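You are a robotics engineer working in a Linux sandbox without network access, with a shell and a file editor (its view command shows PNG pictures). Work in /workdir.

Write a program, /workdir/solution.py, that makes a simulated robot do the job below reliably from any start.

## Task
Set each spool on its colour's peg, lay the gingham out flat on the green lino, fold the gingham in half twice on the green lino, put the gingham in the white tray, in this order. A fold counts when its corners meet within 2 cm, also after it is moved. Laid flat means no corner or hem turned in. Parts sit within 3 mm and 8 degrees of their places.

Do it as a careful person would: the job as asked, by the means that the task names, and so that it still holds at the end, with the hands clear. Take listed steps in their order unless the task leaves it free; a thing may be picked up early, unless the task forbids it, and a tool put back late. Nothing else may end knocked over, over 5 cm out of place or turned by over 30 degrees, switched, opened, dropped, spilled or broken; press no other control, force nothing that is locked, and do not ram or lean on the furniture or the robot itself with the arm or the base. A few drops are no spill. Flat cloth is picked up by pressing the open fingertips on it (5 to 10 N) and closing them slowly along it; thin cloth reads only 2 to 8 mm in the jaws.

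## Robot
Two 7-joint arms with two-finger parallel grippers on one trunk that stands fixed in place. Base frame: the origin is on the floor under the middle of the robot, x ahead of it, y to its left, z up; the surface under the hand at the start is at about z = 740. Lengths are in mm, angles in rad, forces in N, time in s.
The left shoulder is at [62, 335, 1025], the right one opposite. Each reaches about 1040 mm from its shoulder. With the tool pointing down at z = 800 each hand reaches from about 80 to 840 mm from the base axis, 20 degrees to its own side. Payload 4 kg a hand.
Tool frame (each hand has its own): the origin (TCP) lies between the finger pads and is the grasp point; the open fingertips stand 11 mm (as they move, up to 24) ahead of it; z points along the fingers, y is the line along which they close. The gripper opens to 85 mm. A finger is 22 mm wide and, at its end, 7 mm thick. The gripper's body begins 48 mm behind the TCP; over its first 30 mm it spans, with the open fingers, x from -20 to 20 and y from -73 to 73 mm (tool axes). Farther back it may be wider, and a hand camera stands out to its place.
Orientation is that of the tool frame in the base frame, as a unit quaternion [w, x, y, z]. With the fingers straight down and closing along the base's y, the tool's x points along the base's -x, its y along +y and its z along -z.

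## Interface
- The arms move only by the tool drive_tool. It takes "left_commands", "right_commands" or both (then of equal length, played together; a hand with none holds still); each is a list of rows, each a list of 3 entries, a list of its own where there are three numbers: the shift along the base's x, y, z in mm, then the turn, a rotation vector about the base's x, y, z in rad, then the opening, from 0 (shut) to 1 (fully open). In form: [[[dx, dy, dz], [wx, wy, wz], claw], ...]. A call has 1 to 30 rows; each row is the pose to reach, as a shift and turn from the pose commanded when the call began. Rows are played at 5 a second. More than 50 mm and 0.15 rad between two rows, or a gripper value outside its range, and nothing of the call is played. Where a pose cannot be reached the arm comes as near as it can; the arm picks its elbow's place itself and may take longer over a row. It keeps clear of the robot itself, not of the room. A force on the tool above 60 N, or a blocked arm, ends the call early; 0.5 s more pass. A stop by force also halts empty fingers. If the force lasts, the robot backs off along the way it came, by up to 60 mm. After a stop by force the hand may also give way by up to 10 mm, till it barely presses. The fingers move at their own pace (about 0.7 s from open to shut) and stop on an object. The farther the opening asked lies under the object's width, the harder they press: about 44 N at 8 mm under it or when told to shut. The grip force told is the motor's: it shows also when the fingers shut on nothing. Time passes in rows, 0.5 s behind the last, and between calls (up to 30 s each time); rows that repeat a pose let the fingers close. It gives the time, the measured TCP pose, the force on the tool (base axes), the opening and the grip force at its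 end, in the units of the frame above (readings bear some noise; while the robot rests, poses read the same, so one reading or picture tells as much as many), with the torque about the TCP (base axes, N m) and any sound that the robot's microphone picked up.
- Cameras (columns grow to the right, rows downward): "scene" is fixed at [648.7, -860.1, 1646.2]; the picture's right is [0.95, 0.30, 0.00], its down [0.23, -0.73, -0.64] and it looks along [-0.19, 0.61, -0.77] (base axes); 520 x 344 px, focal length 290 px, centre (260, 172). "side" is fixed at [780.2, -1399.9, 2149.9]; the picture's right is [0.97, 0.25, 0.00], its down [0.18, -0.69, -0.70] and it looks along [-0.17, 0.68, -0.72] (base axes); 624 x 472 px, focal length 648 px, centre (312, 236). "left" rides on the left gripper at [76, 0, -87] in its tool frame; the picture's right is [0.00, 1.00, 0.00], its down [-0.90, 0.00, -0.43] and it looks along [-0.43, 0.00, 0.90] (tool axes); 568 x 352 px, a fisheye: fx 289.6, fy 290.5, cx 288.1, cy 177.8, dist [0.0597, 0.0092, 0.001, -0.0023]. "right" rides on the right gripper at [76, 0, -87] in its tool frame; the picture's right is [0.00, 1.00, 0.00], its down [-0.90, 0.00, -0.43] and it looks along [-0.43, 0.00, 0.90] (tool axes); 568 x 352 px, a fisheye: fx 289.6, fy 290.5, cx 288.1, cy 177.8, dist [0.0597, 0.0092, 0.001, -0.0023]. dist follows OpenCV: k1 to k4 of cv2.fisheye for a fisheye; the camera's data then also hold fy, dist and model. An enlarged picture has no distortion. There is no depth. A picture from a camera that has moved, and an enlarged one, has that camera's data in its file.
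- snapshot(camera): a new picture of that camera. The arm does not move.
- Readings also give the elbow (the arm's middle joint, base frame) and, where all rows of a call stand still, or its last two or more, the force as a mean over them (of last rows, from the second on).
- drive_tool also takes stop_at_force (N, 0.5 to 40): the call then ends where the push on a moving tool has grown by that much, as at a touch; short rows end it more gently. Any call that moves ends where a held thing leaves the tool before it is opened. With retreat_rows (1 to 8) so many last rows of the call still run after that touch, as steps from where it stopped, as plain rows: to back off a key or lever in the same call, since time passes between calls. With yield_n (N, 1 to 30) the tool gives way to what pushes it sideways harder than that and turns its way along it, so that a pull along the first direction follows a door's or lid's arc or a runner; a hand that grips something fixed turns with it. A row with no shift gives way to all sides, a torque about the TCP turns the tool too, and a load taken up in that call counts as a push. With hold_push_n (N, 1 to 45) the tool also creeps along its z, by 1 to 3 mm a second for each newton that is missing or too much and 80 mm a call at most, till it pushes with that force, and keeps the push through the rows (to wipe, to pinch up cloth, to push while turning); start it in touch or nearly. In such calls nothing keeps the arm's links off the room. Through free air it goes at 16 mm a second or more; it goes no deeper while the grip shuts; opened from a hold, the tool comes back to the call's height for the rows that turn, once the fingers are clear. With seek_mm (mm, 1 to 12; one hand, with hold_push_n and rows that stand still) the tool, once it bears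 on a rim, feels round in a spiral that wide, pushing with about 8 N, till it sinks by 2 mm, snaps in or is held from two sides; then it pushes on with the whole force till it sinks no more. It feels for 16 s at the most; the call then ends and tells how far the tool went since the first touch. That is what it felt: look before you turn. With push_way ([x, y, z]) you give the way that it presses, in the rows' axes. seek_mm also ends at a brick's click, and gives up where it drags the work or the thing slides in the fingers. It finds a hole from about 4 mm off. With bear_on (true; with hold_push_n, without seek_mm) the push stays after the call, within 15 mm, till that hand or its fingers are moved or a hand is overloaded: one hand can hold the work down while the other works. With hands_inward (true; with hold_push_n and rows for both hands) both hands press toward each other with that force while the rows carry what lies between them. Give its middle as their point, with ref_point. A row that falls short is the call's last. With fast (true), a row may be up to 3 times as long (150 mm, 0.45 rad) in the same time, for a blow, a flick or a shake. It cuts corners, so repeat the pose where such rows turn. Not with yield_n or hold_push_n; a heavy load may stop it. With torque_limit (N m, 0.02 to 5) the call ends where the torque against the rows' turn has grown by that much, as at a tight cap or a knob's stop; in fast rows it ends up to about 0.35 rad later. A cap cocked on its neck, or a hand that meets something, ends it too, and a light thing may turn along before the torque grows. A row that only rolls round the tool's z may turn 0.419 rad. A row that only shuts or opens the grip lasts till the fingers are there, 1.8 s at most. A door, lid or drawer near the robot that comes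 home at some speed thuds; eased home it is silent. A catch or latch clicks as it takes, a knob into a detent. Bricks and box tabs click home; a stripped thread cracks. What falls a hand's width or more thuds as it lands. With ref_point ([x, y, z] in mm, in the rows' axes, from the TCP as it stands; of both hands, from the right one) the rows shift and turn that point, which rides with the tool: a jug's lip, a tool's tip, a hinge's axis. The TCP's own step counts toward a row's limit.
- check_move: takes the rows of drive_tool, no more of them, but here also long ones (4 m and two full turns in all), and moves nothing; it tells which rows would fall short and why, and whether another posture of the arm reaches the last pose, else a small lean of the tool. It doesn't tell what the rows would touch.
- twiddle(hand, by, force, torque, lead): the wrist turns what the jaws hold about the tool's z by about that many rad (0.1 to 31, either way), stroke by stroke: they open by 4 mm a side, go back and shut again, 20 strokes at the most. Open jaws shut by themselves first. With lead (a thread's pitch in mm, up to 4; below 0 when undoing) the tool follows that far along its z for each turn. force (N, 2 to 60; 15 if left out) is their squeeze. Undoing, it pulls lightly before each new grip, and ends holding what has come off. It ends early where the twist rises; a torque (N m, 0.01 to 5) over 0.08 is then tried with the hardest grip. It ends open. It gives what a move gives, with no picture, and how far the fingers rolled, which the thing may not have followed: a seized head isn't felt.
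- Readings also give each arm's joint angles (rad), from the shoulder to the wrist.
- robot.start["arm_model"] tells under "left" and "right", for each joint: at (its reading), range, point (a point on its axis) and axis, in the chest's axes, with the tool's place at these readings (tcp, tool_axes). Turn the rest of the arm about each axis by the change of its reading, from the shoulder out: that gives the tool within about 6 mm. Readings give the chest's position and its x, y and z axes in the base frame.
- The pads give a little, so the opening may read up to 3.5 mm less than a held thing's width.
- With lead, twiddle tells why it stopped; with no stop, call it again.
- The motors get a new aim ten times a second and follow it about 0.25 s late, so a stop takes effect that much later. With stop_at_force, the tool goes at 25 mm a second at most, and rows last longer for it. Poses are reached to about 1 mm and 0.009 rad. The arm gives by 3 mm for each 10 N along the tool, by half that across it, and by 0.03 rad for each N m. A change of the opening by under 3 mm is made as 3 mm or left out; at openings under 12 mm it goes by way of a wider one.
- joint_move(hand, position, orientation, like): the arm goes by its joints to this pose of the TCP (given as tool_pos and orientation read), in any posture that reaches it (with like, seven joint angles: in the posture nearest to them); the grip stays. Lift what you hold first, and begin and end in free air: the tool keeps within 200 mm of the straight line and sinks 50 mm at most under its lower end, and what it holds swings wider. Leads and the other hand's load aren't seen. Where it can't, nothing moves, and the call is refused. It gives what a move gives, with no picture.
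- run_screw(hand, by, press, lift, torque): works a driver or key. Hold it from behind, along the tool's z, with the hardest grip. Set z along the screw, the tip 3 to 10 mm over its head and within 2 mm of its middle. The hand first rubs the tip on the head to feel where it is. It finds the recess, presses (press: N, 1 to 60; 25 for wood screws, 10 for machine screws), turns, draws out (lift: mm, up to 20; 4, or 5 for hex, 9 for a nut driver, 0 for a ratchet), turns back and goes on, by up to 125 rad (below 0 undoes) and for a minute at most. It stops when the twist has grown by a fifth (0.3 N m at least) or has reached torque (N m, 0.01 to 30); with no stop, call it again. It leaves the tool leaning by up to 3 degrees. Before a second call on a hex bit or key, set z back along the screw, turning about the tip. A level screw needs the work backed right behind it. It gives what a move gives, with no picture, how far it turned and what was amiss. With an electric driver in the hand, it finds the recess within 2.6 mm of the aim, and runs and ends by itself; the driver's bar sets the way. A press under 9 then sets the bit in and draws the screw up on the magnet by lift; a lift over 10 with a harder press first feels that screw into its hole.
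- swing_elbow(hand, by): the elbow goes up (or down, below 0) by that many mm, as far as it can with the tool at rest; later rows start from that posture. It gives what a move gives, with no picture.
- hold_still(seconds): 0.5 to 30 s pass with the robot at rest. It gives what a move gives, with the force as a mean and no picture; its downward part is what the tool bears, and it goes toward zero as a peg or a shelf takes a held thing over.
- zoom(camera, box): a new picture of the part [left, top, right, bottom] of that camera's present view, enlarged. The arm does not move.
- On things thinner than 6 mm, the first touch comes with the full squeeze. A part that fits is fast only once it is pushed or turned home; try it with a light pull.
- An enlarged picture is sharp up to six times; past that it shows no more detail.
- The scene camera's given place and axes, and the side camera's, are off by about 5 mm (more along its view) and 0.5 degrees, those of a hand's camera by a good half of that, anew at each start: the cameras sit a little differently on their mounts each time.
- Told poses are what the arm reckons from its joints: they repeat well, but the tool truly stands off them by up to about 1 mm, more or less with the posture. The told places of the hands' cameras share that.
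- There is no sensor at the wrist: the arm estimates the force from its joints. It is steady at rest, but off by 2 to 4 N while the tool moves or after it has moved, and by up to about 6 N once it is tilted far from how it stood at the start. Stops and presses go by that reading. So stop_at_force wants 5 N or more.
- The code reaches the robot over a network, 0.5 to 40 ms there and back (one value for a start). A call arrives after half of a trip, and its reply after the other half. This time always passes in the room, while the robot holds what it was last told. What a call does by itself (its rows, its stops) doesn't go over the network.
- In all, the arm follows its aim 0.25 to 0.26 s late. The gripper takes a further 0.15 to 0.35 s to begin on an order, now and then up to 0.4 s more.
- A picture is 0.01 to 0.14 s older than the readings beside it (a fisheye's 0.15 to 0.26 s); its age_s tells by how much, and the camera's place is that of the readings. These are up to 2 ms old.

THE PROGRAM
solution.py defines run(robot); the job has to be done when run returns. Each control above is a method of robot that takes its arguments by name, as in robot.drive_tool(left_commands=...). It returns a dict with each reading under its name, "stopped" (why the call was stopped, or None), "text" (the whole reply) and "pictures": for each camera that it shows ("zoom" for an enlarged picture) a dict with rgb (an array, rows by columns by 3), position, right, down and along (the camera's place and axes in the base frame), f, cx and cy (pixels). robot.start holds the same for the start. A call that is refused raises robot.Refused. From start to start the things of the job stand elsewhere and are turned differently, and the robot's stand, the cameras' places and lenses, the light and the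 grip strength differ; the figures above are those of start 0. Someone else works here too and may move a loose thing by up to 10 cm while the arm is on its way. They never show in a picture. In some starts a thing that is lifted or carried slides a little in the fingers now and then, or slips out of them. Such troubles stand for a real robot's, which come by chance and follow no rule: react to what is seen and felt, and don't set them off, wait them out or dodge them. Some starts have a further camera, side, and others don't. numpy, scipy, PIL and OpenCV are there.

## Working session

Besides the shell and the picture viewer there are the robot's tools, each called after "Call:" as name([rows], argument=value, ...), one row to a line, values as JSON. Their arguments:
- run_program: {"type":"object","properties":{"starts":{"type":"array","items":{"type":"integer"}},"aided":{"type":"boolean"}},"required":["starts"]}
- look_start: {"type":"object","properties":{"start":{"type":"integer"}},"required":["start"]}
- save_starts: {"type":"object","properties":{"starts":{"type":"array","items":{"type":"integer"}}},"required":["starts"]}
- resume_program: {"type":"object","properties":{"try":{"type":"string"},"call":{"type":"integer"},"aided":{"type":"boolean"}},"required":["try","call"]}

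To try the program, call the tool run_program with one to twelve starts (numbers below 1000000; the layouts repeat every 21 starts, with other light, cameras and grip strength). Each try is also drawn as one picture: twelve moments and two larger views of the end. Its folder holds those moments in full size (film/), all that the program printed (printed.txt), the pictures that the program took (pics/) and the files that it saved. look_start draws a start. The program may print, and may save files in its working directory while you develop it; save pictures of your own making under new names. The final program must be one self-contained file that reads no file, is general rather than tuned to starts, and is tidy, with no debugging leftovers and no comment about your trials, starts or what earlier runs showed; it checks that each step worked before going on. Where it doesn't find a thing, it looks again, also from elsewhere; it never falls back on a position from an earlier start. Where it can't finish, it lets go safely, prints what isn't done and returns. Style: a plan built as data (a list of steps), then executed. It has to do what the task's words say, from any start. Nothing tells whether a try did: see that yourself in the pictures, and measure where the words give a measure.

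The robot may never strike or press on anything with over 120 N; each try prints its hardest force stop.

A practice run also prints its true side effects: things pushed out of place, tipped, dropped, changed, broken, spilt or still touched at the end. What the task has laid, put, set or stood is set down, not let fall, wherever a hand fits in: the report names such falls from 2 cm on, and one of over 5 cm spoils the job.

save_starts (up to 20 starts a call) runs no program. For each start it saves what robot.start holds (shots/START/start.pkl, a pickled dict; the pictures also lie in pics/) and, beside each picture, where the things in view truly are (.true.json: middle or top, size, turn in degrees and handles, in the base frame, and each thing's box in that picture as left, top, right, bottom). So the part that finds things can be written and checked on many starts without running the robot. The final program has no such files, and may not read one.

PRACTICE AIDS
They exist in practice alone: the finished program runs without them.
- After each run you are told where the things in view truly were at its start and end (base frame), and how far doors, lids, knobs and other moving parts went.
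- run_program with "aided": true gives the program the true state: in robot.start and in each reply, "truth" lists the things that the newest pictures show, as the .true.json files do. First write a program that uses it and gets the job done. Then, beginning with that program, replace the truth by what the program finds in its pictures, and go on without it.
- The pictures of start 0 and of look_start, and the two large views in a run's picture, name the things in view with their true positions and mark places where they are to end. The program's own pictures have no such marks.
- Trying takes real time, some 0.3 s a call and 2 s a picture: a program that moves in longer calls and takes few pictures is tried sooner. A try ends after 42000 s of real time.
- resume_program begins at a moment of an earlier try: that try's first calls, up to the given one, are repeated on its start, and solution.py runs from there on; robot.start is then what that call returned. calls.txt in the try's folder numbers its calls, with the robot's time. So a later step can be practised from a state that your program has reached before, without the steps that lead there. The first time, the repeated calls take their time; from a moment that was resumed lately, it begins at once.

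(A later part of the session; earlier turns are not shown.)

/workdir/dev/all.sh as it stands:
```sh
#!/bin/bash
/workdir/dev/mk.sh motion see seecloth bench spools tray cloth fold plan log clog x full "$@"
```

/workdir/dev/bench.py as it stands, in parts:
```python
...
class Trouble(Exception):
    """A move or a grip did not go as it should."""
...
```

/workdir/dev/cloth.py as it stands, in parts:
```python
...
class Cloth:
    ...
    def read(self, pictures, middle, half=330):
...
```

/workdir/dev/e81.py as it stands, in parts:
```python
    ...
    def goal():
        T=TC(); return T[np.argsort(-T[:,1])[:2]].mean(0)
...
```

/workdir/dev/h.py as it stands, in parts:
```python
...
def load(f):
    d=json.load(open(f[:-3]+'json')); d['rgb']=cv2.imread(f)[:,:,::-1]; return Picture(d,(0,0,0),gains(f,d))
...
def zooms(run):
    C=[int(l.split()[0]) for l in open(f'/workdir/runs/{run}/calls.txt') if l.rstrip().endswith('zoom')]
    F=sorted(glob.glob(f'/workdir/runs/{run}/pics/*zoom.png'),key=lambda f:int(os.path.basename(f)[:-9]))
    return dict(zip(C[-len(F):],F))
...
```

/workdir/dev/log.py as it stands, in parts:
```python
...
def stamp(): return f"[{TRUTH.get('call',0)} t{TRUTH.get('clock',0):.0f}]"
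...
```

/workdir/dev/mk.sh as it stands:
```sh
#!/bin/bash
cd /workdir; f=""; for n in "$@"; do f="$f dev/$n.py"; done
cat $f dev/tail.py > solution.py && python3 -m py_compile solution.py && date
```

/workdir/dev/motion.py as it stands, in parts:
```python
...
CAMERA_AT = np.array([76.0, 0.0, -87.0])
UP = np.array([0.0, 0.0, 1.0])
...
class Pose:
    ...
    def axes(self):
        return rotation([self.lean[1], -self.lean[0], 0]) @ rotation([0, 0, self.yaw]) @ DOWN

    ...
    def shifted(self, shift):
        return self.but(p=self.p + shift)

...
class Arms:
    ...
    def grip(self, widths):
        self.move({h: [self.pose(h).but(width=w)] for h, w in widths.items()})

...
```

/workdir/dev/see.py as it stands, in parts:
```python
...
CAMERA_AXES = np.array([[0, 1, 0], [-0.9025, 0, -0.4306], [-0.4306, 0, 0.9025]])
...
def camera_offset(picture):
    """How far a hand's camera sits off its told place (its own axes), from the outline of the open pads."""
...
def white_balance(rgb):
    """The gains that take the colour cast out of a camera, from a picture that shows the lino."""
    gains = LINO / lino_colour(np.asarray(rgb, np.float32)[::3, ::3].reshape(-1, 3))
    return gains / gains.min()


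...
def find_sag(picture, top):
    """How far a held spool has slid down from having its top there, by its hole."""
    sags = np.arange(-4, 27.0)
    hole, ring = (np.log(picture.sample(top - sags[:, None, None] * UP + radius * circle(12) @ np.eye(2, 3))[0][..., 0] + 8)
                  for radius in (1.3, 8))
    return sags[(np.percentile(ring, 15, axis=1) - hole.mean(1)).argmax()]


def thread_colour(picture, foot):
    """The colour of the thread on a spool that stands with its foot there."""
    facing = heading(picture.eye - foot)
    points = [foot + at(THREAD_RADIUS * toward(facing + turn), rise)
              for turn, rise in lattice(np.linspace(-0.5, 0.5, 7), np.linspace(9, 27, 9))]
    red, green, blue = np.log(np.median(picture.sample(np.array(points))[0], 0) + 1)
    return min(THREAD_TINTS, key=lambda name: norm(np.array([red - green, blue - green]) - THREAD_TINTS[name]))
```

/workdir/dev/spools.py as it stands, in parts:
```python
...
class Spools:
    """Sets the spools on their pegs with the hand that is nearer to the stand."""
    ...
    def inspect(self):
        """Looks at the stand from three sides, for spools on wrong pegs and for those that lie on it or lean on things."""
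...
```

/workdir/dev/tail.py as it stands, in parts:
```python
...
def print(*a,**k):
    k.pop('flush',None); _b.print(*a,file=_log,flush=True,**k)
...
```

```bash
cd /workdir && cat > dev/t9.py <<'E'
exec(open('/workdir/dev/h.py').read())
import time
for d in sorted(glob.glob('/workdir/runs/2[23]7_start*')):
    run=os.path.basename(d); Z=zooms(run); K=sorted(Z); log=open(d+'/log.txt').read()
    g=white_balance(cv2.imread(Z[K[0]])[:,:,::-1]); gains=lambda f,d: g
    off=camera_offset(load(Z[K[4]])); out=[]
    for c,name,l in re.findall(r'\[(\d+) t\d+\] seated (\w+) \[([^\]]*)\]',log):
        s=''
        for k in [x for x in K if x<int(c)][-2:]:
            p=load(Z[k]); ax=p.axes.T@CAMERA_AXES; tcp=p.eye-ax@CAMERA_AT; p.eye=p.eye+off@p.axes
            lean=np.arccos(-ax[2,2]); top=tcp+ax@np.array([6*np.sin(lean),0,8+6*np.cos(lean)])+21*UP
            sag=find_sag(p,top); s+=f' {sag:.0f}'+('' if thread_colour(p,top-UP*(42+sag))==name else '!'+thread_colour(p,top-UP*(42+sag)))
        out.append(f'{name[:3]}{s} ({float(l.split()[2]):.0f})')
    print(run[4:],' | '.join(out))
E
python3 dev/t9.py
```

```text
start148 blu 0 0 (0) | yel 0 -1 (-0) | red 0 0 (-0) | gre 1 1 (0) | bla 0 0 (1)
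start149 blu 1 1 (0) | yel 0 0 (0) | red 1 1 (1) | bla 0 0 (0) | gre 0 0 (-0)
start150 yel 0 -1 (0) | red -1 -1 (0) | blu -1 0 (0) | gre 1 1 (-0) | bla 0 0 (0)
start151 yel -3 -2 (-0) | bla 0 0 (1) | red 0 0 (0) | blu -1 -1 (0) | gre -1 -1 (-0)
start152 yel -2 -4 (-4) | red -1 -1 (0) | blu 1 1 (1) | gre 1 1 (0) | bla 2 2 (1)
start153 blu 0 -1 (-0) | yel 0 0 (-0) | red 0 -1 (-0) | bla 1 1 (0) | gre 1 1 (0)
start154 yel -1 -1 (0) | blu -1 13 (13) | red 0 0 (0) | bla -1 -1 (0) | gre 0 0 (0)
start155 blu 0 0 (0) | yel -1 -2 (0) | red 0 -2 (1) | gre 0 0 (0) | bla -1 -2 (0)
start156 yel 6 5 (8) | red 0 -1 (0) | blu 0 -1 (-4) | gre 0 0 (0) | bla 0 -1 (-1)
start157 bla 0 0 (0) | yel 0 0 (0) | red 0 1 (0) | blu 0 0 (0) | gre 1 0 (1)
start158 yel 0 0 (-1) | bla 1 1 (-0) | blu 1 1 (-0) | red 1 0 (0) | gre -1 -1 (-0)
start159 red 4 5 (5) | blu 0 0 (0) | yel -2 -2 (-0) | gre 0 0 (0) | bla 0 0 (1)
start160 blu -1 -1 (1) | yel -1 -1 (-1) | red -1 -1 (0) | gre 1 1 (0) | bla -1 -1 (-0)
start161 yel 1 0 (1) | blu 1 3 (1) | bla 1 1 (0) | red 0 1 (-0) | gre 4 4 (-0)
start162 blu 1 1 (-1) | red 0 1 (-0) | gre 0 -1 (-0) | bla 2 2 (2) | yel -1 -1 (-0)
start163 yel 0 0 (1) | red 1 1 (0) | bla 0 0 (-0) | gre 0 0 (0) | blu 1 1 (0)
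start164 blu 0 0 (0) | yel 0 0 (0) | red -1 -2 (-1) | gre -1 -1 (-0) | bla 0 0 (0)
start165 blu 1 1 (0) | yel 0 -2 (-0)
start166 blu 0 0 (1) | yel -1 -1 (0) | red 1 1 (-0) | bla 0 0 (0) | gre 0 0 (0)
start167 blu 0 0 (-0) | red 0 0 (0) | bla 1 1 (0) | yel 1 0 (-0) | gre -1 -1 (-1)
start168 blu 0 0 (1) | bla -2 -4 (-3)
start173 yel 0 -2 (0) | blu 1 1 (1) | red -1 -1 (-0) | gre 0 0 (-0) | bla -1 -1 (-0)
start178 bla 23!yellow 23!yellow (21)
start179 yel 1 0 (0) | bla 1 1 (0) | blu 0 0 (-0) | red 1 1 (0) | gre 0 0 (-0)
```

```bash
cd /workdir && cat > dev/e90.py <<'E'
SKIP=range(2,12); LIM=620
_carry=Spools.carry; NC=[0]
def _c(self,goal):
    import inspect
    if inspect.stack()[1].function=='set_on_peg':
        NC[0]+=1
        if NC[0] in (2,4,6,8):
            rng=np.random.default_rng(int(abs(goal.p[0]*1000))+NC[0])
            _carry(self,goal.shifted([rng.uniform(-35,35),rng.uniform(-35,3),0])); self.arms.grip({self.hand:45}); print(stamp(),'DROP'); raise Trouble('dropped')
    _carry(self,goal)
Spools.carry=_c
E
dev/all.sh e90
```

```text
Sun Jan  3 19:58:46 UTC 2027
```

Call:
run_program(starts=[165,168,178,162,180,181,182,183,184,185,186,187], aided=true)

```text
start 165: the program ran to its end; ended at 622 s after 435 calls; force stops 0; side effects: none; picture: runs/238_start165/film.png
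truly, at the start (base frame, mm): red linen spool middle [397.0, 169.0, 769.0], turned 23.0 degrees; green linen spool middle [566.0, 161.0, 761.0], turned -68.0 degrees; blue linen spool middle [245.0, 150.0, 769.0], turned 123.0 degrees; yellow linen spool middle [333.0, 157.0, 769.0], turned -90.0 degrees; black linen spool middle [502.0, 175.0, 769.0], turned 176.0 degrees; gingham middle [695.0, 200.0, 761.0], its own corners [[712.0, 170.0, 744.0], [730.0, 75.0, 754.0], [734.0, 96.0, 776.0], [627.0, 305.0, 741.0]], 24% lying open; green lino top [490.0, -135.0, 740.0], turned -90.0 degrees; fabric tray top [385.0, -453.0, 744.0], turned -99.0 degrees; thread stand middle [393.0, 245.0, 772.0], turned -90.0 degrees; thread board middle [393.0, 205.0, 744.0], turned -90.0 degrees
truly, at the end (base frame, mm): red linen spool middle [271.0, 244.0, 787.0], turned 40.0 degrees; green linen spool middle [331.0, 244.0, 787.0], turned -68.0 degrees; blue linen spool middle [390.0, 245.0, 787.0], turned 88.0 degrees; yellow linen spool middle [430.0, 262.0, 780.0], turned -130.0 degrees; black linen spool middle [481.0, 223.0, 787.0], turned -103.0 degrees; gingham middle [695.0, 200.0, 761.0], its own corners [[712.0, 170.0, 744.0], [730.0, 75.0, 754.0], [734.0, 96.0, 776.0], [627.0, 305.0, 741.0]], 24% lying open; green lino top [490.0, -135.0, 740.0], turned -90.0 degrees; fabric tray top [385.0, -453.0, 744.0], turned -99.0 degrees; thread stand middle [391.0, 245.0, 772.0], turned -90.0 degrees; thread board middle [393.0, 205.0, 744.0], turned -90.0 degrees; white tray middle [385.0, -453.0, 755.0], turned -99.0 degrees; wing nut middle [527.0, -670.0, 751.0], turned -10.0 degrees; yellow painting t-shirt middle [666.0, -460.0, 775.0], its own corners (two of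 the hem, then the upper outer ends) [[747.0, -464.0, 742.0], [671.0, -483.0, 741.0], [650.0, -361.0, 741.0], [727.0, -533.0, 743.0]], the middle of its top edge [575.0, -407.0, 742.0], 17% lying open; black collar middle [495.0, -715.0, 746.0], turned -90.0 degrees; wing nut middle [592.0, -670.0, 751.0], turned 7.0 degrees; black collar middle [560.0, -715.0, 746.0], turned -90.0 degrees

start 168: the program ran to its end; ended at 620 s after 416 calls; force stops 0; side effects: none; picture: runs/238_start168/film.png
truly, at the start (base frame, mm): red linen spool middle [565.0, 176.0, 769.0], turned 163.0 degrees; green linen spool middle [574.0, 238.0, 769.0], turned -177.0 degrees; blue linen spool middle [334.0, 231.0, 769.0], turned -153.0 degrees; yellow linen spool middle [383.0, 207.0, 769.0], turned -90.0 degrees; black linen spool middle [503.0, 207.0, 769.0], turned -90.0 degrees; gingham middle [723.0, 247.0, 761.0], its own corners [[741.0, 225.0, 743.0], [740.0, 114.0, 752.0], [776.0, 162.0, 754.0], [647.0, 346.0, 741.0]], 26% lying open; green lino top [540.0, -85.0, 740.0], turned -90.0 degrees; fabric tray top [432.0, -390.0, 744.0], turned -80.0 degrees; thread stand middle [443.0, 295.0, 772.0], turned -90.0 degrees; thread board middle [443.0, 255.0, 744.0], turned -90.0 degrees; white tray middle [432.0, -390.0, 755.0], turned -80.0 degrees; yellow painting t-shirt middle [716.0, -410.0, 775.0], its own corners (two of the hem, then the upper outer ends) [[797.0, -415.0, 742.0], [721.0, -433.0, 741.0], [700.0, -312.0, 741.0], [777.0, -483.0, 743.0]], the middle of its top edge [624.0, -357.0, 742.0], 17% lying open
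truly, at the end (base frame, mm): red linen spool middle [-11.0, 163.0, 60.0], turned 90.0 degrees; green linen spool middle [368.0, 287.0, 787.0], turned -117.0 degrees; blue linen spool middle [444.0, 293.0, 787.0], turned -97.0 degrees; yellow linen spool middle [495.0, 278.0, 787.0], turned -52.0 degrees; black linen spool middle [565.0, 292.0, 787.0], turned -158.0 degrees; gingham middle [723.0, 247.0, 761.0], its own corners [[741.0, 225.0, 743.0], [740.0, 114.0, 752.0], [776.0, 162.0, 754.0], [647.0, 346.0, 741.0]], 26% lying open; green lino top [540.0, -85.0, 740.0], turned -90.0 degrees; fabric tray top [432.0, -390.0, 744.0], turned -80.0 degrees; thread stand middle [445.0, 293.0, 772.0], turned -90.0 degrees; thread board middle [443.0, 255.0, 744.0], turned -90.0 degrees; white tray middle [432.0, -390.0, 755.0], turned -80.0 degrees; wing nut middle [577.0, -620.0, 751.0], turned -10.0 degrees; black collar middle [545.0, -665.0, 746.0], turned -90.0 degrees; wing nut middle [642.0, -620.0, 751.0], turned 7.0 degrees; black collar middle [610.0, -665.0, 746.0], turned -90.0 degrees; red journal middle [615.0, -745.0, 801.0], turned -180.0 degrees

start 178: the program ran to its end; ended at 621 s after 421 calls; force stops 0; side effects: linen blue on the floor; picture: runs/238_start178/film.png
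truly, at the start (base frame, mm): red linen spool middle [477.0, 268.0, 769.0], turned 51.0 degrees; green linen spool middle [578.0, 189.0, 754.0], turned 9.0 degrees; blue linen spool middle [296.0, 190.0, 754.0], turned 176.0 degrees; yellow linen spool middle [313.0, 276.0, 769.0], turned -134.0 degrees; black linen spool middle [377.0, 278.0, 769.0], turned -43.0 degrees; gingham middle [722.0, 283.0, 765.0], its own corners [[723.0, 250.0, 741.0], [759.0, 156.0, 760.0], [760.0, 192.0, 775.0], [651.0, 353.0, 741.0]], 16% lying open; green lino top [540.0, -35.0, 740.0], turned -90.0 degrees; fabric tray top [446.0, -301.0, 744.0], turned -107.0 degrees; thread stand middle [443.0, 345.0, 772.0], turned -90.0 degrees; thread board middle [443.0, 305.0, 744.0], turned -90.0 degrees; white tray middle [446.0, -301.0, 755.0], turned -107.0 degrees
truly, at the end (base frame, mm): red linen spool middle [323.0, 345.0, 787.0], turned 126.0 degrees; green linen spool middle [383.0, 344.0, 787.0], turned 112.0 degrees; blue linen spool middle [-10.0, 394.0, 14.0], turned -156.0 degrees; yellow linen spool middle [502.0, 345.0, 787.0], turned -112.0 degrees; black linen spool middle [562.0, 324.0, 787.0], turned -127.0 degrees; gingham middle [722.0, 283.0, 765.0], its own corners [[723.0, 250.0, 741.0], [759.0, 156.0, 760.0], [760.0, 192.0, 775.0], [651.0, 353.0, 741.0]], 16% lying open; green lino top [540.0, -35.0, 740.0], turned -90.0 degrees; fabric tray top [446.0, -301.0, 744.0], turned -107.0 degrees; thread board middle [443.0, 305.0, 744.0], turned -90.0 degrees; white tray middle [446.0, -301.0, 755.0], turned -107.0 degrees; wing nut middle [577.0, -570.0, 751.0], turned -10.0 degrees; black collar middle [545.0, -615.0, 746.0], turned -90.0 degrees; thread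 stand middle [443.0, 345.0, 772.0], turned -90.0 degrees; red journal middle [615.0, -695.0, 801.0], turned -180.0 degrees; black collar middle [610.0, -615.0, 746.0], turned -90.0 degrees; wing nut middle [642.0, -570.0, 751.0], turned 7.0 degrees

start 162: the program ran to its end; ended at 621 s after 432 calls; force stops 0; side effects: linen green on the floor; picture: runs/238_start162/film.png
truly, at the start (base frame, mm): red linen spool middle [442.0, 234.0, 769.0], turned -69.0 degrees; green linen spool middle [572.0, 223.0, 769.0], turned -50.0 degrees; blue linen spool middle [323.0, 207.0, 769.0], turned -90.0 degrees; yellow linen spool middle [383.0, 207.0, 769.0], turned -90.0 degrees; black linen spool middle [503.0, 207.0, 769.0], turned -90.0 degrees; gingham middle [710.0, 228.0, 761.0], its own corners [[735.0, 204.0, 743.0], [756.0, 101.0, 754.0], [756.0, 136.0, 777.0], [617.0, 301.0, 741.0]], 26% lying open; green lino top [540.0, -85.0, 740.0], turned -90.0 degrees; fabric tray top [429.0, -419.0, 744.0], turned -90.0 degrees; thread stand middle [443.0, 295.0, 772.0], turned -90.0 degrees; thread board middle [443.0, 255.0, 744.0], turned -90.0 degrees
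truly, at the end (base frame, mm): red linen spool middle [323.0, 293.0, 787.0], turned 159.0 degrees; green linen spool middle [-90.0, 410.0, 14.0], turned -92.0 degrees; blue linen spool middle [443.0, 295.0, 787.0], turned -67.0 degrees; yellow linen spool middle [502.0, 295.0, 787.0], turned 158.0 degrees; black linen spool middle [563.0, 295.0, 787.0], turned -157.0 degrees; gingham middle [710.0, 228.0, 761.0], its own corners [[735.0, 204.0, 743.0], [756.0, 101.0, 754.0], [756.0, 136.0, 777.0], [617.0, 301.0, 741.0]], 26% lying open; green lino top [540.0, -85.0, 740.0], turned -90.0 degrees; fabric tray top [429.0, -419.0, 744.0], turned -90.0 degrees; thread stand middle [443.0, 295.0, 772.0], turned -89.0 degrees; thread board middle [443.0, 255.0, 744.0], turned -90.0 degrees; white tray middle [429.0, -419.0, 755.0], turned -90.0 degrees; wing nut middle [577.0, -620.0, 751.0], turned -10.0 degrees; black collar middle [545.0, -665.0, 746.0], turned -90.0 degrees; wing nut middle [642.0, -620.0, 751.0], turned 7.0 degrees; black collar middle [610.0, -665.0, 746.0], turned -90.0 degrees; red journal middle [615.0, -745.0, 801.0], turned -180.0 degrees

start 180: the program ran to its end; ended at 623 s after 432 calls; force stops 0; side effects: linen black on the floor; picture: runs/238_start180/film.png
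truly, at the start (base frame, mm): red linen spool middle [289.0, 272.0, 769.0], turned -164.0 degrees; green linen spool middle [583.0, 262.0, 769.0], turned 124.0 degrees; blue linen spool middle [392.0, 263.0, 769.0], turned 9.0 degrees; yellow linen spool middle [326.0, 187.0, 754.0], turned 172.0 degrees; black linen spool middle [503.0, 257.0, 769.0], turned -90.0 degrees; gingham middle [745.0, 300.0, 761.0], its own corners [[762.0, 269.0, 744.0], [780.0, 175.0, 754.0], [784.0, 196.0, 776.0], [677.0, 405.0, 741.0]], 24% lying open; green lino top [540.0, -35.0, 740.0], turned -90.0 degrees; fabric tray top [441.0, -362.0, 744.0], turned -72.0 degrees; thread stand middle [443.0, 345.0, 772.0], turned -90.0 degrees; thread board middle [443.0, 305.0, 744.0], turned -90.0 degrees; white tray middle [441.0, -362.0, 755.0], turned -72.0 degrees
truly, at the end (base frame, mm): red linen spool middle [323.0, 344.0, 787.0], turned 136.0 degrees; green linen spool middle [381.0, 345.0, 787.0], turned -113.0 degrees; blue linen spool middle [442.0, 345.0, 787.0], turned 23.0 degrees; yellow linen spool middle [502.0, 344.0, 787.0], turned -23.0 degrees; black linen spool middle [800.0, 525.0, 21.0], turned 31.0 degrees; gingham middle [745.0, 300.0, 761.0], its own corners [[762.0, 269.0, 744.0], [780.0, 175.0, 754.0], [784.0, 196.0, 776.0], [677.0, 405.0, 741.0]], 24% lying open; green lino top [540.0, -35.0, 740.0], turned -90.0 degrees; fabric tray top [441.0, -362.0, 744.0], turned -72.0 degrees; white tray middle [441.0, -362.0, 755.0], turned -72.0 degrees; thread board middle [443.0, 305.0, 744.0], turned -90.0 degrees; wing nut middle [577.0, -570.0, 751.0], turned -10.0 degrees; black collar middle [545.0, -615.0, 746.0], turned -90.0 degrees; thread stand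 middle [442.0, 344.0, 772.0], turned -90.0 degrees; red journal middle [615.0, -695.0, 801.0], turned -180.0 degrees; black collar middle [610.0, -615.0, 746.0], turned -90.0 degrees; wing nut middle [642.0, -570.0, 751.0], turned 7.0 degrees

start 181: the program ran to its end; ended at 621 s after 401 calls; force stops 0; side effects: none; picture: runs/238_start181/film.png
truly, at the start (base frame, mm): red linen spool middle [388.0, 92.0, 754.0], turned -171.0 degrees; green linen spool middle [536.0, 180.0, 769.0], turned -179.0 degrees; blue linen spool middle [273.0, 157.0, 769.0], turned -90.0 degrees; yellow linen spool middle [333.0, 157.0, 769.0], turned -90.0 degrees; black linen spool middle [460.0, 84.0, 754.0], turned -11.0 degrees; gingham middle [672.0, 187.0, 760.0], its own corners [[691.0, 161.0, 744.0], [698.0, 59.0, 748.0], [713.0, 90.0, 760.0], [556.0, 320.0, 744.0]], 29% lying open; green lino top [490.0, -135.0, 740.0], turned -90.0 degrees; fabric tray top [412.0, -477.0, 744.0], turned -85.0 degrees; thread stand middle [393.0, 245.0, 772.0], turned -90.0 degrees; thread board middle [393.0, 205.0, 744.0], turned -90.0 degrees
truly, at the end (base frame, mm): red linen spool middle [274.0, 246.0, 787.0], turned -157.0 degrees; green linen spool middle [351.0, 222.0, 787.0], turned -27.0 degrees; blue linen spool middle [393.0, 247.0, 787.0], turned -67.0 degrees; yellow linen spool middle [477.0, 225.0, 787.0], turned -45.0 degrees; black linen spool middle [512.0, 247.0, 787.0], turned 66.0 degrees; gingham middle [672.0, 187.0, 760.0], its own corners [[691.0, 161.0, 744.0], [698.0, 59.0, 748.0], [713.0, 90.0, 760.0], [556.0, 320.0, 744.0]], 29% lying open; green lino top [490.0, -135.0, 740.0], turned -90.0 degrees; fabric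 tray top [412.0, -477.0, 744.0], turned -85.0 degrees; thread stand middle [393.0, 246.0, 772.0], turned -90.0 degrees; thread board middle [393.0, 205.0, 744.0], turned -90.0 degrees; white tray middle [412.0, -477.0, 755.0], turned -85.0 degrees; wing nut middle [527.0, -670.0, 751.0], turned -10.0 degrees; yellow painting t-shirt middle [666.0, -460.0, 775.0], its own corners (two of the hem, then the upper outer ends) [[747.0, -464.0, 742.0], [671.0, -483.0, 741.0], [650.0, -361.0, 741.0], [727.0, -533.0, 743.0]], the middle of its top edge [575.0, -407.0, 742.0], 17% lying open; black collar middle [495.0, -715.0, 746.0], turned -90.0 degrees; wing nut middle [592.0, -670.0, 751.0], turned 7.0 degrees; black collar middle [560.0, -715.0, 746.0], turned -90.0 degrees
truly, parts that move: door lever turns from 0 (shut) to 40 (open) degrees: -0 at the start, -0 to -0 on the way, -0 at the end

start 182: the program ran to its end; ended at 622 s after 389 calls; force stops 0; side effects: none; picture: runs/238_start182/film.png
truly, at the start (base frame, mm): red linen spool middle [457.0, 280.0, 769.0], turned -133.0 degrees; green linen spool middle [543.0, 191.0, 754.0], turned 16.0 degrees; blue linen spool middle [325.0, 193.0, 754.0], turned 174.0 degrees; yellow linen spool middle [333.0, 286.0, 769.0], turned 170.0 degrees; black linen spool middle [429.0, 190.0, 754.0], turned -7.0 degrees; gingham middle [685.0, 274.0, 760.0], its own corners [[697.0, 252.0, 741.0], [717.0, 158.0, 771.0], [721.0, 162.0, 768.0], [580.0, 404.0, 741.0]], 28% lying open; green lino top [490.0, -35.0, 740.0], turned -90.0 degrees; fabric tray top [392.0, -366.0, 744.0], turned -77.0 degrees; thread stand middle [393.0, 345.0, 772.0], turned -90.0 degrees; thread board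 middle [393.0, 305.0, 744.0], turned -90.0 degrees; white tray middle [392.0, -366.0, 755.0], turned -77.0 degrees
truly, at the end (base frame, mm): red linen spool middle [465.0, 5.0, 761.0], turned 167.0 degrees; green linen spool middle [332.0, 346.0, 787.0], turned 112.0 degrees; blue linen spool middle [393.0, 346.0, 787.0], turned -67.0 degrees; yellow linen spool middle [453.0, 346.0, 787.0], turned 67.0 degrees; black linen spool middle [571.0, 274.0, 756.0], turned -138.0 degrees; gingham middle [685.0, 274.0, 760.0], its own corners [[697.0, 252.0, 741.0], [717.0, 158.0, 772.0], [721.0, 162.0, 768.0], [578.0, 402.0, 741.0]], 28% lying open; green lino top [490.0, -35.0, 740.0], turned -90.0 degrees; fabric tray top [392.0, -366.0, 744.0], turned -77.0 degrees; thread board middle [393.0, 305.0, 744.0], turned -90.0 degrees; thread stand middle [393.0, 346.0, 772.0], turned -90.0 degrees; white tray middle [392.0, -366.0, 755.0], turned -77.0 degrees; wing nut middle [527.0, -570.0, 751.0], turned -10.0 degrees; black collar middle [495.0, -615.0, 746.0], turned -90.0 degrees; red journal middle [565.0, -695.0, 801.0], turned -180.0 degrees; wing nut middle [592.0, -570.0, 751.0], turned 7.0 degrees; black collar middle [560.0, -615.0, 746.0], turned -90.0 degrees

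start 183: the program ran to its end; ended at 622 s after 415 calls; force stops 0; side effects: none; picture: runs/238_start183/film.png
truly, at the start (base frame, mm): red linen spool middle [442.0, 234.0, 769.0], turned -69.0 degrees; green linen spool middle [572.0, 223.0, 769.0], turned -50.0 degrees; blue linen spool middle [323.0, 207.0, 769.0], turned -90.0 degrees; yellow linen spool middle [383.0, 207.0, 769.0], turned -90.0 degrees; black linen spool middle [503.0, 207.0, 769.0], turned -90.0 degrees; gingham middle [710.0, 228.0, 761.0], its own corners [[735.0, 204.0, 743.0], [756.0, 101.0, 754.0], [756.0, 136.0, 777.0], [617.0, 301.0, 741.0]], 26% lying open; green lino top [540.0, -85.0, 740.0], turned -90.0 degrees; fabric tray top [429.0, -419.0, 744.0], turned -90.0 degrees; thread stand middle [443.0, 295.0, 772.0], turned -90.0 degrees; thread board middle [443.0, 255.0, 744.0], turned -90.0 degrees
truly, at the end (base frame, mm): red linen spool middle [324.0, 294.0, 787.0], turned -104.0 degrees; green linen spool middle [383.0, 295.0, 787.0], turned -67.0 degrees; blue linen spool middle [443.0, 295.0, 787.0], turned -67.0 degrees; yellow linen spool middle [484.0, 277.0, 787.0], turned -65.0 degrees; black linen spool middle [563.0, 295.0, 787.0], turned 114.0 degrees; gingham middle [710.0, 228.0, 761.0], its own corners [[735.0, 204.0, 743.0], [756.0, 101.0, 754.0], [756.0, 136.0, 777.0], [617.0, 301.0, 741.0]], 26% lying open; green lino top [540.0, -85.0, 740.0], turned -90.0 degrees; fabric tray top [429.0, -419.0, 744.0], turned -90.0 degrees; thread stand middle [444.0, 295.0, 772.0], turned -90.0 degrees; thread board middle [443.0, 255.0, 744.0], turned -90.0 degrees; white tray middle [429.0, -419.0, 755.0], turned -90.0 degrees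; wing nut middle [577.0, -620.0, 751.0], turned -10.0 degrees; black collar middle [545.0, -665.0, 746.0], turned -90.0 degrees; wing nut middle [642.0, -620.0, 751.0], turned 7.0 degrees; black collar middle [610.0, -665.0, 746.0], turned -90.0 degrees; red journal middle [615.0, -745.0, 801.0], turned -180.0 degrees

start 184: the program ran to its end; ended at 621 s after 397 calls; force stops 0; side effects: none; picture: runs/238_start184/film.png
truly, at the start (base frame, mm): red linen spool middle [385.0, 207.0, 765.0], turned -50.0 degrees; green linen spool middle [500.0, 269.0, 769.0], turned 87.0 degrees; blue linen spool middle [264.0, 201.0, 754.0], turned 164.0 degrees; yellow linen spool middle [304.0, 278.0, 769.0], turned 82.0 degrees; black linen spool middle [298.0, 190.0, 754.0], turned 172.0 degrees; gingham middle [663.0, 256.0, 761.0], its own corners [[684.0, 236.0, 743.0], [683.0, 130.0, 752.0], [720.0, 173.0, 741.0], [558.0, 339.0, 741.0]], 25% lying open; green lino top [490.0, -35.0, 740.0], turned -90.0 degrees; fabric tray top [423.0, -409.0, 744.0], turned -91.0 degrees; thread stand middle [393.0, 345.0, 772.0], turned -90.0 degrees; thread board middle [393.0, 305.0, 744.0], turned -90.0 degrees
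truly, at the end (base frame, mm): red linen spool middle [313.0, 281.0, 762.0], turned -101.0 degrees; green linen spool middle [349.0, 334.0, 787.0], turned 116.0 degrees; blue linen spool middle [393.0, 324.0, 787.0], turned 76.0 degrees; yellow linen spool middle [455.0, 345.0, 787.0], turned 172.0 degrees; black linen spool middle [515.0, 345.0, 787.0], turned -67.0 degrees; gingham middle [663.0, 256.0, 761.0], its own corners [[684.0, 236.0, 743.0], [683.0, 130.0, 752.0], [721.0, 173.0, 741.0], [558.0, 339.0, 741.0]], 25% lying open; green lino top [490.0, -35.0, 740.0], turned -90.0 degrees; fabric tray top [423.0, -409.0, 744.0], turned -91.0 degrees; white tray middle [423.0, -409.0, 755.0], turned -91.0 degrees; wing nut middle [527.0, -570.0, 751.0], turned -10.0 degrees; black collar middle [495.0, -615.0, 746.0], turned -90.0 degrees; red journal middle [565.0, -695.0, 801.0], turned -180.0 degrees; wing nut middle [592.0, -570.0, 751.0], turned 7.0 degrees; black collar middle [560.0, -615.0, 746.0], turned -90.0 degrees; yellow painting t-shirt middle [666.0, -360.0, 775.0], its own corners (two of the hem, then the upper outer ends) [[747.0, -365.0, 742.0], [671.0, -383.0, 741.0], [650.0, -262.0, 741.0], [727.0, -433.0, 743.0]], the middle of its top edge [574.0, -307.0, 742.0], 17% lying open; black collar middle [625.0, -615.0, 746.0], turned -90.0 degrees

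start 185: the program ran to its end; ended at 620 s after 397 calls; force stops 0; side effects: none; picture: runs/238_start185/film.png
truly, at the start (base frame, mm): red linen spool middle [446.0, 47.0, 754.0], turned 7.0 degrees; green linen spool middle [603.0, 89.0, 769.0], turned -80.0 degrees; blue linen spool middle [342.0, 88.0, 769.0], turned 58.0 degrees; yellow linen spool middle [436.0, 126.0, 769.0], turned 91.0 degrees; black linen spool middle [695.0, 103.0, 755.0], turned 85.0 degrees; gingham middle [795.0, 150.0, 760.0], its own corners [[812.0, 120.0, 744.0], [830.0, 25.0, 754.0], [835.0, 47.0, 775.0], [727.0, 255.0, 741.0]], 24% lying open; green lino top [590.0, -185.0, 740.0], turned -90.0 degrees; fabric tray top [503.0, -483.0, 744.0], turned -89.0 degrees; thread stand middle [493.0, 195.0, 772.0], turned -90.0 degrees; thread board middle [493.0, 155.0, 744.0], turned -90.0 degrees; white tray middle [503.0, -483.0, 755.0], turned -89.0 degrees
truly, at the end (base frame, mm): red linen spool middle [374.0, 197.0, 787.0], turned 67.0 degrees; green linen spool middle [433.0, 197.0, 787.0], turned -55.0 degrees; blue linen spool middle [493.0, 197.0, 787.0], turned -68.0 degrees; yellow linen spool middle [521.0, 180.0, 787.0], turned 101.0 degrees; black linen spool middle [648.0, -22.0, 754.0], turned 92.0 degrees; gingham middle [795.0, 150.0, 760.0], its own corners [[812.0, 120.0, 744.0], [830.0, 25.0, 754.0], [835.0, 47.0, 775.0], [727.0, 255.0, 741.0]], 24% lying open; green lino top [590.0, -185.0, 740.0], turned -90.0 degrees; fabric tray top [503.0, -483.0, 744.0], turned -89.0 degrees; thread board middle [493.0, 155.0, 744.0], turned -90.0 degrees; thread stand middle [493.0, 196.0, 772.0], turned -90.0 degrees; binding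 leaflet middle [982.0, 50.0, 873.0], turned -90.0 degrees; white tray middle [503.0, -483.0, 755.0], turned -89.0 degrees
truly, parts that move: door lever turns from 0 (shut) to 40 (open) degrees: -0 at the start, -0 to -0 on the way, -0 at the end

start 186: the program ran to its end; ended at 594 s after 395 calls; force stops 0; side effects: none; picture: runs/238_start186/film.png
truly, at the start (base frame, mm): red linen spool middle [397.0, 169.0, 769.0], turned 22.0 degrees; green linen spool middle [566.0, 160.0, 761.0], turned -68.0 degrees; blue linen spool middle [245.0, 150.0, 769.0], turned 123.0 degrees; yellow linen spool middle [333.0, 157.0, 769.0], turned -90.0 degrees; black linen spool middle [502.0, 175.0, 769.0], turned 176.0 degrees; gingham middle [695.0, 200.0, 761.0], its own corners [[712.0, 169.0, 744.0], [730.0, 75.0, 754.0], [734.0, 96.0, 776.0], [627.0, 305.0, 741.0]], 24% lying open; green lino top [490.0, -135.0, 740.0], turned -90.0 degrees; fabric tray top [385.0, -453.0, 744.0], turned -99.0 degrees; thread stand middle [393.0, 245.0, 772.0], turned -90.0 degrees; thread board middle [393.0, 205.0, 744.0], turned -90.0 degrees; binding leaflet middle [882.0, 100.0, 873.0], turned -90.0 degrees
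truly, at the end (base frame, mm): red linen spool middle [273.0, 245.0, 787.0], turned 119.0 degrees; green linen spool middle [334.0, 246.0, 787.0], turned -104.0 degrees; blue linen spool middle [394.0, 246.0, 787.0], turned 32.0 degrees; yellow linen spool middle [455.0, 245.0, 787.0], turned 2.0 degrees; black linen spool middle [513.0, 246.0, 787.0], turned -157.0 degrees; gingham middle [693.0, 199.0, 760.0], its own corners [[712.0, 169.0, 744.0], [730.0, 74.0, 753.0], [733.0, 95.0, 775.0], [626.0, 295.0, 742.0]], 24% lying open; green lino top [490.0, -135.0, 740.0], turned -90.0 degrees; fabric tray top [385.0, -453.0, 744.0], turned -99.0 degrees; thread stand middle [394.0, 245.0, 772.0], turned -90.0 degrees; thread board middle [393.0, 205.0, 744.0], turned -90.0 degrees; white tray middle [385.0, -453.0, 755.0], turned -99.0 degrees; wing nut middle [527.0, -670.0, 751.0], turned -10.0 degrees; yellow painting t-shirt middle [666.0, -460.0, 775.0], its own corners (two of the hem, then the upper outer ends) [[747.0, -465.0, 742.0], [671.0, -483.0, 741.0], [650.0, -362.0, 741.0], [727.0, -533.0, 743.0]], the middle of its top edge [574.0, -407.0, 742.0], 17% lying open; black collar middle [495.0, -715.0, 746.0], turned -90.0 degrees; wing nut middle [592.0, -670.0, 751.0], turned 7.0 degrees; black collar middle [560.0, -715.0, 746.0], turned -90.0 degrees

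start 187: the program ran to its end; ended at 621 s after 414 calls; force stops 0; side effects: none; picture: runs/238_start187/film.png
truly, at the start (base frame, mm): red linen spool middle [392.0, 276.0, 769.0], turned -135.0 degrees; green linen spool middle [541.0, 287.0, 769.0], turned 42.0 degrees; blue linen spool middle [246.0, 334.0, 769.0], turned -114.0 degrees; yellow linen spool middle [333.0, 307.0, 769.0], turned -90.0 degrees; black linen spool middle [472.0, 300.0, 769.0], turned 100.0 degrees; gingham middle [674.0, 358.0, 760.0], its own corners [[694.0, 324.0, 741.0], [689.0, 229.0, 757.0], [726.0, 262.0, 765.0], [578.0, 420.0, 741.0]], 23% lying open; green lino top [490.0, 15.0, 740.0], turned -90.0 degrees; fabric tray top [369.0, -353.0, 744.0], turned -94.0 degrees; thread stand middle [393.0, 395.0, 772.0], turned -90.0 degrees; thread board middle [393.0, 355.0, 744.0], turned -90.0 degrees
truly, at the end (base frame, mm): red linen spool middle [273.0, 396.0, 787.0], turned -113.0 degrees; green linen spool middle [310.0, 382.0, 787.0], turned 39.0 degrees; blue linen spool middle [392.0, 396.0, 787.0], turned 157.0 degrees; yellow linen spool middle [453.0, 396.0, 787.0], turned 112.0 degrees; black linen spool middle [513.0, 396.0, 787.0], turned 173.0 degrees; gingham middle [674.0, 358.0, 760.0], its own corners [[694.0, 324.0, 741.0], [689.0, 229.0, 757.0], [726.0, 262.0, 765.0], [578.0, 420.0, 741.0]], 23% lying open; green lino top [490.0, 15.0, 740.0], turned -90.0 degrees; fabric tray top [369.0, -353.0, 744.0], turned -94.0 degrees; white tray middle [369.0, -353.0, 755.0], turned -94.0 degrees; yellow painting t-shirt middle [666.0, -310.0, 775.0], its own corners (two of the hem, then the upper outer ends) [[747.0, -315.0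, 742.0], [671.0, -333.0, 741.0], [650.0, -212.0, 741.0], [727.0, -383.0, 743.0]], the middle of its top edge [574.0, -257.0, 742.0], 17% lying open; wing nut middle [527.0, -520.0, 751.0], turned -10.0 degrees; black collar middle [495.0, -565.0, 746.0], turned -90.0 degrees; red journal middle [565.0, -645.0, 801.0], turned -180.0 degrees; black collar middle [560.0, -565.0, 746.0], turned -90.0 degrees; wing nut middle [592.0, -520.0, 751.0], turned 7.0 degrees; book rest middle [565.0, -645.0, 760.0], turned -90.0 degrees
```

```bash
cd /workdir; for s in 183 187; do echo "== $s"; grep -v "^\[.*  fit.* no .*769.0\] T0" runs/238_start$s/log.txt | cut -c1-150 | sed -n '3,34p'; done; echo; cat runs/238_start*/log.txt | grep "^spools:" | cut -c1-50 | sort | uniq -c
```

```text
== 183
[30 t63] spool [324.2 207.1] None blue  T0 z769.0 err[1.2 0.1] peg yaw 2.88 lean 0.25 w 44 room 26.8
[41 t77] seated blue [-0.5 -0.1 -1.1]
[49 t85] spool [384.6 207.2] None yello T0 z769.0 err[1.6 0.2] peg yaw 3.14 lean 0.25 w 44 room 28.2
[57 t97] DROP
spools: dropped; looking again
[69 t112]   fit yellow OK [0.9100000262260437, 0.9700000286102295, 0.8799999952316284, 0.18000000715255737] tilt 88 err [ 2.9 -0.3  1. ] true [506.0, 
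[69 t112]   fit blue no [0.09000000357627869, 0.9900000095367432, 0.9200000166893005, 0.1599999964237213] tilt 54 err [ 14.5   7.4 -33. ] true [443.0,
[72 t119] spool [445.6 294.3] None blue  T0 z787.0 err[ 2.6 -0.7] move yaw 3.14 lean 0.25 w 44 room 15.0
[78 t127] spool [445.6 294.3] None blue  T0 z787.0 err[ 2.6 -0.7] move yaw 3.14 lean 0.25 w 44 room 15.0
[88 t144] spool [493.5  46. ] None blue  T0 z761.0 err[1.5 0. ] peg yaw 2.62 lean 0.25 w 44 room 135.9
[99 t159] seated blue [-0.7 -0.1 -1.2]
[107 t168] spool [443.5 234.3] None red l T0 z769.0 err[1.5 0.3] peg yaw 2.09 lean 0.25 w 44 room 7.0
[115 t181] DROP
spools: dropped; looking again
[127 t197]   fit yellow OK [0.9200000166893005, 0.949999988079071, 0.9599999785423279, 0.18000000715255737] tilt 81 err [ 1.1 -0.8  3. ] true [506.0, 
[127 t197]   fit red OK [0.8299999833106995, 0.949999988079071, 0.6200000047683716, 0.07000000029802322] tilt 90 err [ 2.9 -0.7 -1. ] true [272.0, 160
[133 t205] spool [274.  161.2] 93 red l T90 z754.0 err[2.  1.2] stand yaw 1.62 lean 0.52 w 42 room 8.7
[139 t212] spool [274.  161.1] 93 red l T90 z754.0 err[2.  1.1] stand yaw 1.62 lean 0.52 w 42 room 9.3
[148 t236] untwist left [0.096, 0.866, -1.344, 1.306, 0.838, 1.573, -1.485]
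[153 t246] spool [466.8   4.5] None red l T180 z761.0 err[ 1.8 -0.5] peg yaw 2.36 lean 0.25 w 44 room 187.6
[164 t261] seated red [ 0.3 -0.5  0. ]
[172 t270] spool [506.5 244.7] 3 yello T90 z762.0 err[0.5 0.7] lay yaw 1.62 lean 0 w 54 room 14.2
[178 t276] spool [507.2 244.5] 0 yello T90 z762.0 err[1.2 0.5] lay yaw 1.57 lean 0 w 54 room 13.0
[188 t294] spool [507.8  44.4] 57 yello T90 z754.0 err[1.8 0.4] stand yaw 0.99 lean 0.52 w 42 room 114.4
[200 t322] spool [508.4  45.2] None yello T180 z761.0 err[1.4 0.2] peg yaw 2.62 lean 0.25 w 44 room 128.1
[208 t335] DROP
spools: dropped; looking again
[220 t351]   fit yellow no [0.05999999865889549, 0.9800000190734863, 0.7400000095367432, 0.019999999552965164] tilt 59 err [-97.8  16.8 -22. ] true [4
[229 t364] spool [573.1 223.2] None green T0 z769.0 err[1.1 0.2] peg yaw 3.4 lean 0.25 w 44 room 5.1
[240 t381] seated green [-0.2  0.5  0.6]
[251 t394] spool [504.2 207.2] None black T0 z769.0 err[1.2 0.2] peg yaw 2.88 lean 0.25 w 44 room 27.8
[259 t404] DROP
== 187
[30 t60] spool [245.7 334.3] None blue  T0 z769.0 err[-0.3  0.3] peg yaw 4.19 lean 0.42 w 44 room 21.6
[41 t77] seated blue [-0.4 -0.4 -0.2]
[49 t86] spool [332.6 307.5] None yello T0 z769.0 err[-0.4  0.5] peg yaw 3.14 lean 0.25 w 44 room 28.5
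[57 t97] DROP
spools: dropped; looking again
[69 t113]   fit yellow OK [0.9300000071525574, 0.9800000190734863, 0.9700000286102295, 0.1899999976158142] tilt 89 err [0.5 0.3 0. ] true [439.0, 333.
[69 t113]   fit blue no [0.2199999988079071, 0.9200000166893005, 0.9100000262260437, 0.30000001192092896] tilt 27 err [  9.6   1.2 -35. ] true [393.0,
[72 t121] spool [392.7 395.2] None blue  T0 z787.0 err[-0.3  0.2] move yaw 3.4 lean 0.25 w 44 room 18.3
[78 t128] spool [392.7 395.2] None blue  T0 z787.0 err[-0.3  0.2] move yaw 3.4 lean 0.25 w 44 room 18.3
[88 t144] spool [548.2 145.6] None blue  T0 z761.0 err[0.2 0.6] peg yaw 2.88 lean 0.25 w 44 room 134.4
[99 t160] seated blue [-0.2  0.2 -0.6]
[107 t168] spool [391.9 276.6] None red l T0 z769.0 err[-0.1  0.6] peg yaw 3.4 lean 0.25 w 44 room 27.9
[115 t180] DROP
spools: dropped; looking again
[127 t194]   fit red OK [0.9300000071525574, 0.9900000095367432, 0.9900000095367432, 0.18000000715255737] tilt 83 err [-0.1  1.7 -1. ] true [329.0, 33
[127 t194]   fit yellow OK [0.9300000071525574, 0.9700000286102295, 0.9900000095367432, 0.1899999976158142] tilt 89 err [ 0.9 -0.1  0. ] true [439.0, 
[133 t204] spool [328.4 331.4] 90 red l T90 z762.0 err[-0.6  0.4] stand yaw 1.57 lean 0.52 w 42 room 25.4
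[139 t210] spool [328.7 331.5] 90 red l T90 z762.0 err[-0.3  0.5] stand yaw 1.57 lean 0.52 w 42 room 25.3
[151 t235] spool [546.5 143.9] None red l T0 z761.0 err[-0.5  0.9] peg yaw 2.88 lean 0.25 w 44 room 136.8
[162 t251] seated red [-0.1 -0.2 -1.4]
[170 t259] spool [438.9 333.1] 96 yello T90 z762.0 err[-0.1  0.1] lay yaw 1.68 lean 0 w 42 room 13.6
[176 t266] spool [439.1 333.5] 96 yello T90 z762.0 err[0.1 0.5] lay yaw 1.68 lean 0 w 42 room 13.8
[186 t288] spool [548.5 145.3] 69 yello T90 z754.0 err[0.5 0.3] stand yaw 1.2 lean 0.52 w 42 room 119.1
[198 t315] spool [549.9 146.9] None yello T180 z761.0 err[-0.1  0.9] peg yaw 2.88 lean 0.25 w 44 room 132.3
[206 t328] DROP
spools: dropped; looking again
[218 t343]   fit yellow OK [0.9300000071525574, 0.9599999785423279, 1.0, 0.1899999976158142] tilt 78 err [-0.   1.8  1. ] true [470.0, 332.0, 762.0] T
[227 t357] spool [473.1 296.3] None black T0 z769.0 err[0.1 1.3] peg yaw 1.83 lean 0.25 w 44 room 8.7
[238 t374] seated black [-0.3  0.  -0.8]
[249 t387] spool [541.  287.9] None green T0 z769.0 err[-0.   0.9] peg yaw 3.14 lean 0.25 w 44 room 36.1
[257 t399] DROP
spools: dropped; looking again

      4 spools: a spool is no longer where it was seen; lo
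      4 spools: a spool is out of reach; looking again
      1 spools: a spool would not go on its peg; looking a
     40 spools: dropped; looking again
      7 spools: no loose spool is in sight; looking again
      1 spools: stopped in row 15 (left hand): the held th
      1 spools: stopped in row 18 (left hand): the held th
      1 spools: stopped in row 2 (left hand): the held thi
      1 spools: stopped in row 4 (left hand): the held thi
      1 spools: stopped in row 5 (left hand): the held thi
      1 spools: stopped in row 6 (left hand): the held thi
      1 spools: stopped in row 8 (left hand): the held thi
      1 spools: stopped in row 9 (left hand): the held thi
      5 spools: the fingers met something; looking again
      3 spools: the fingers missed the spool; looking agai
```

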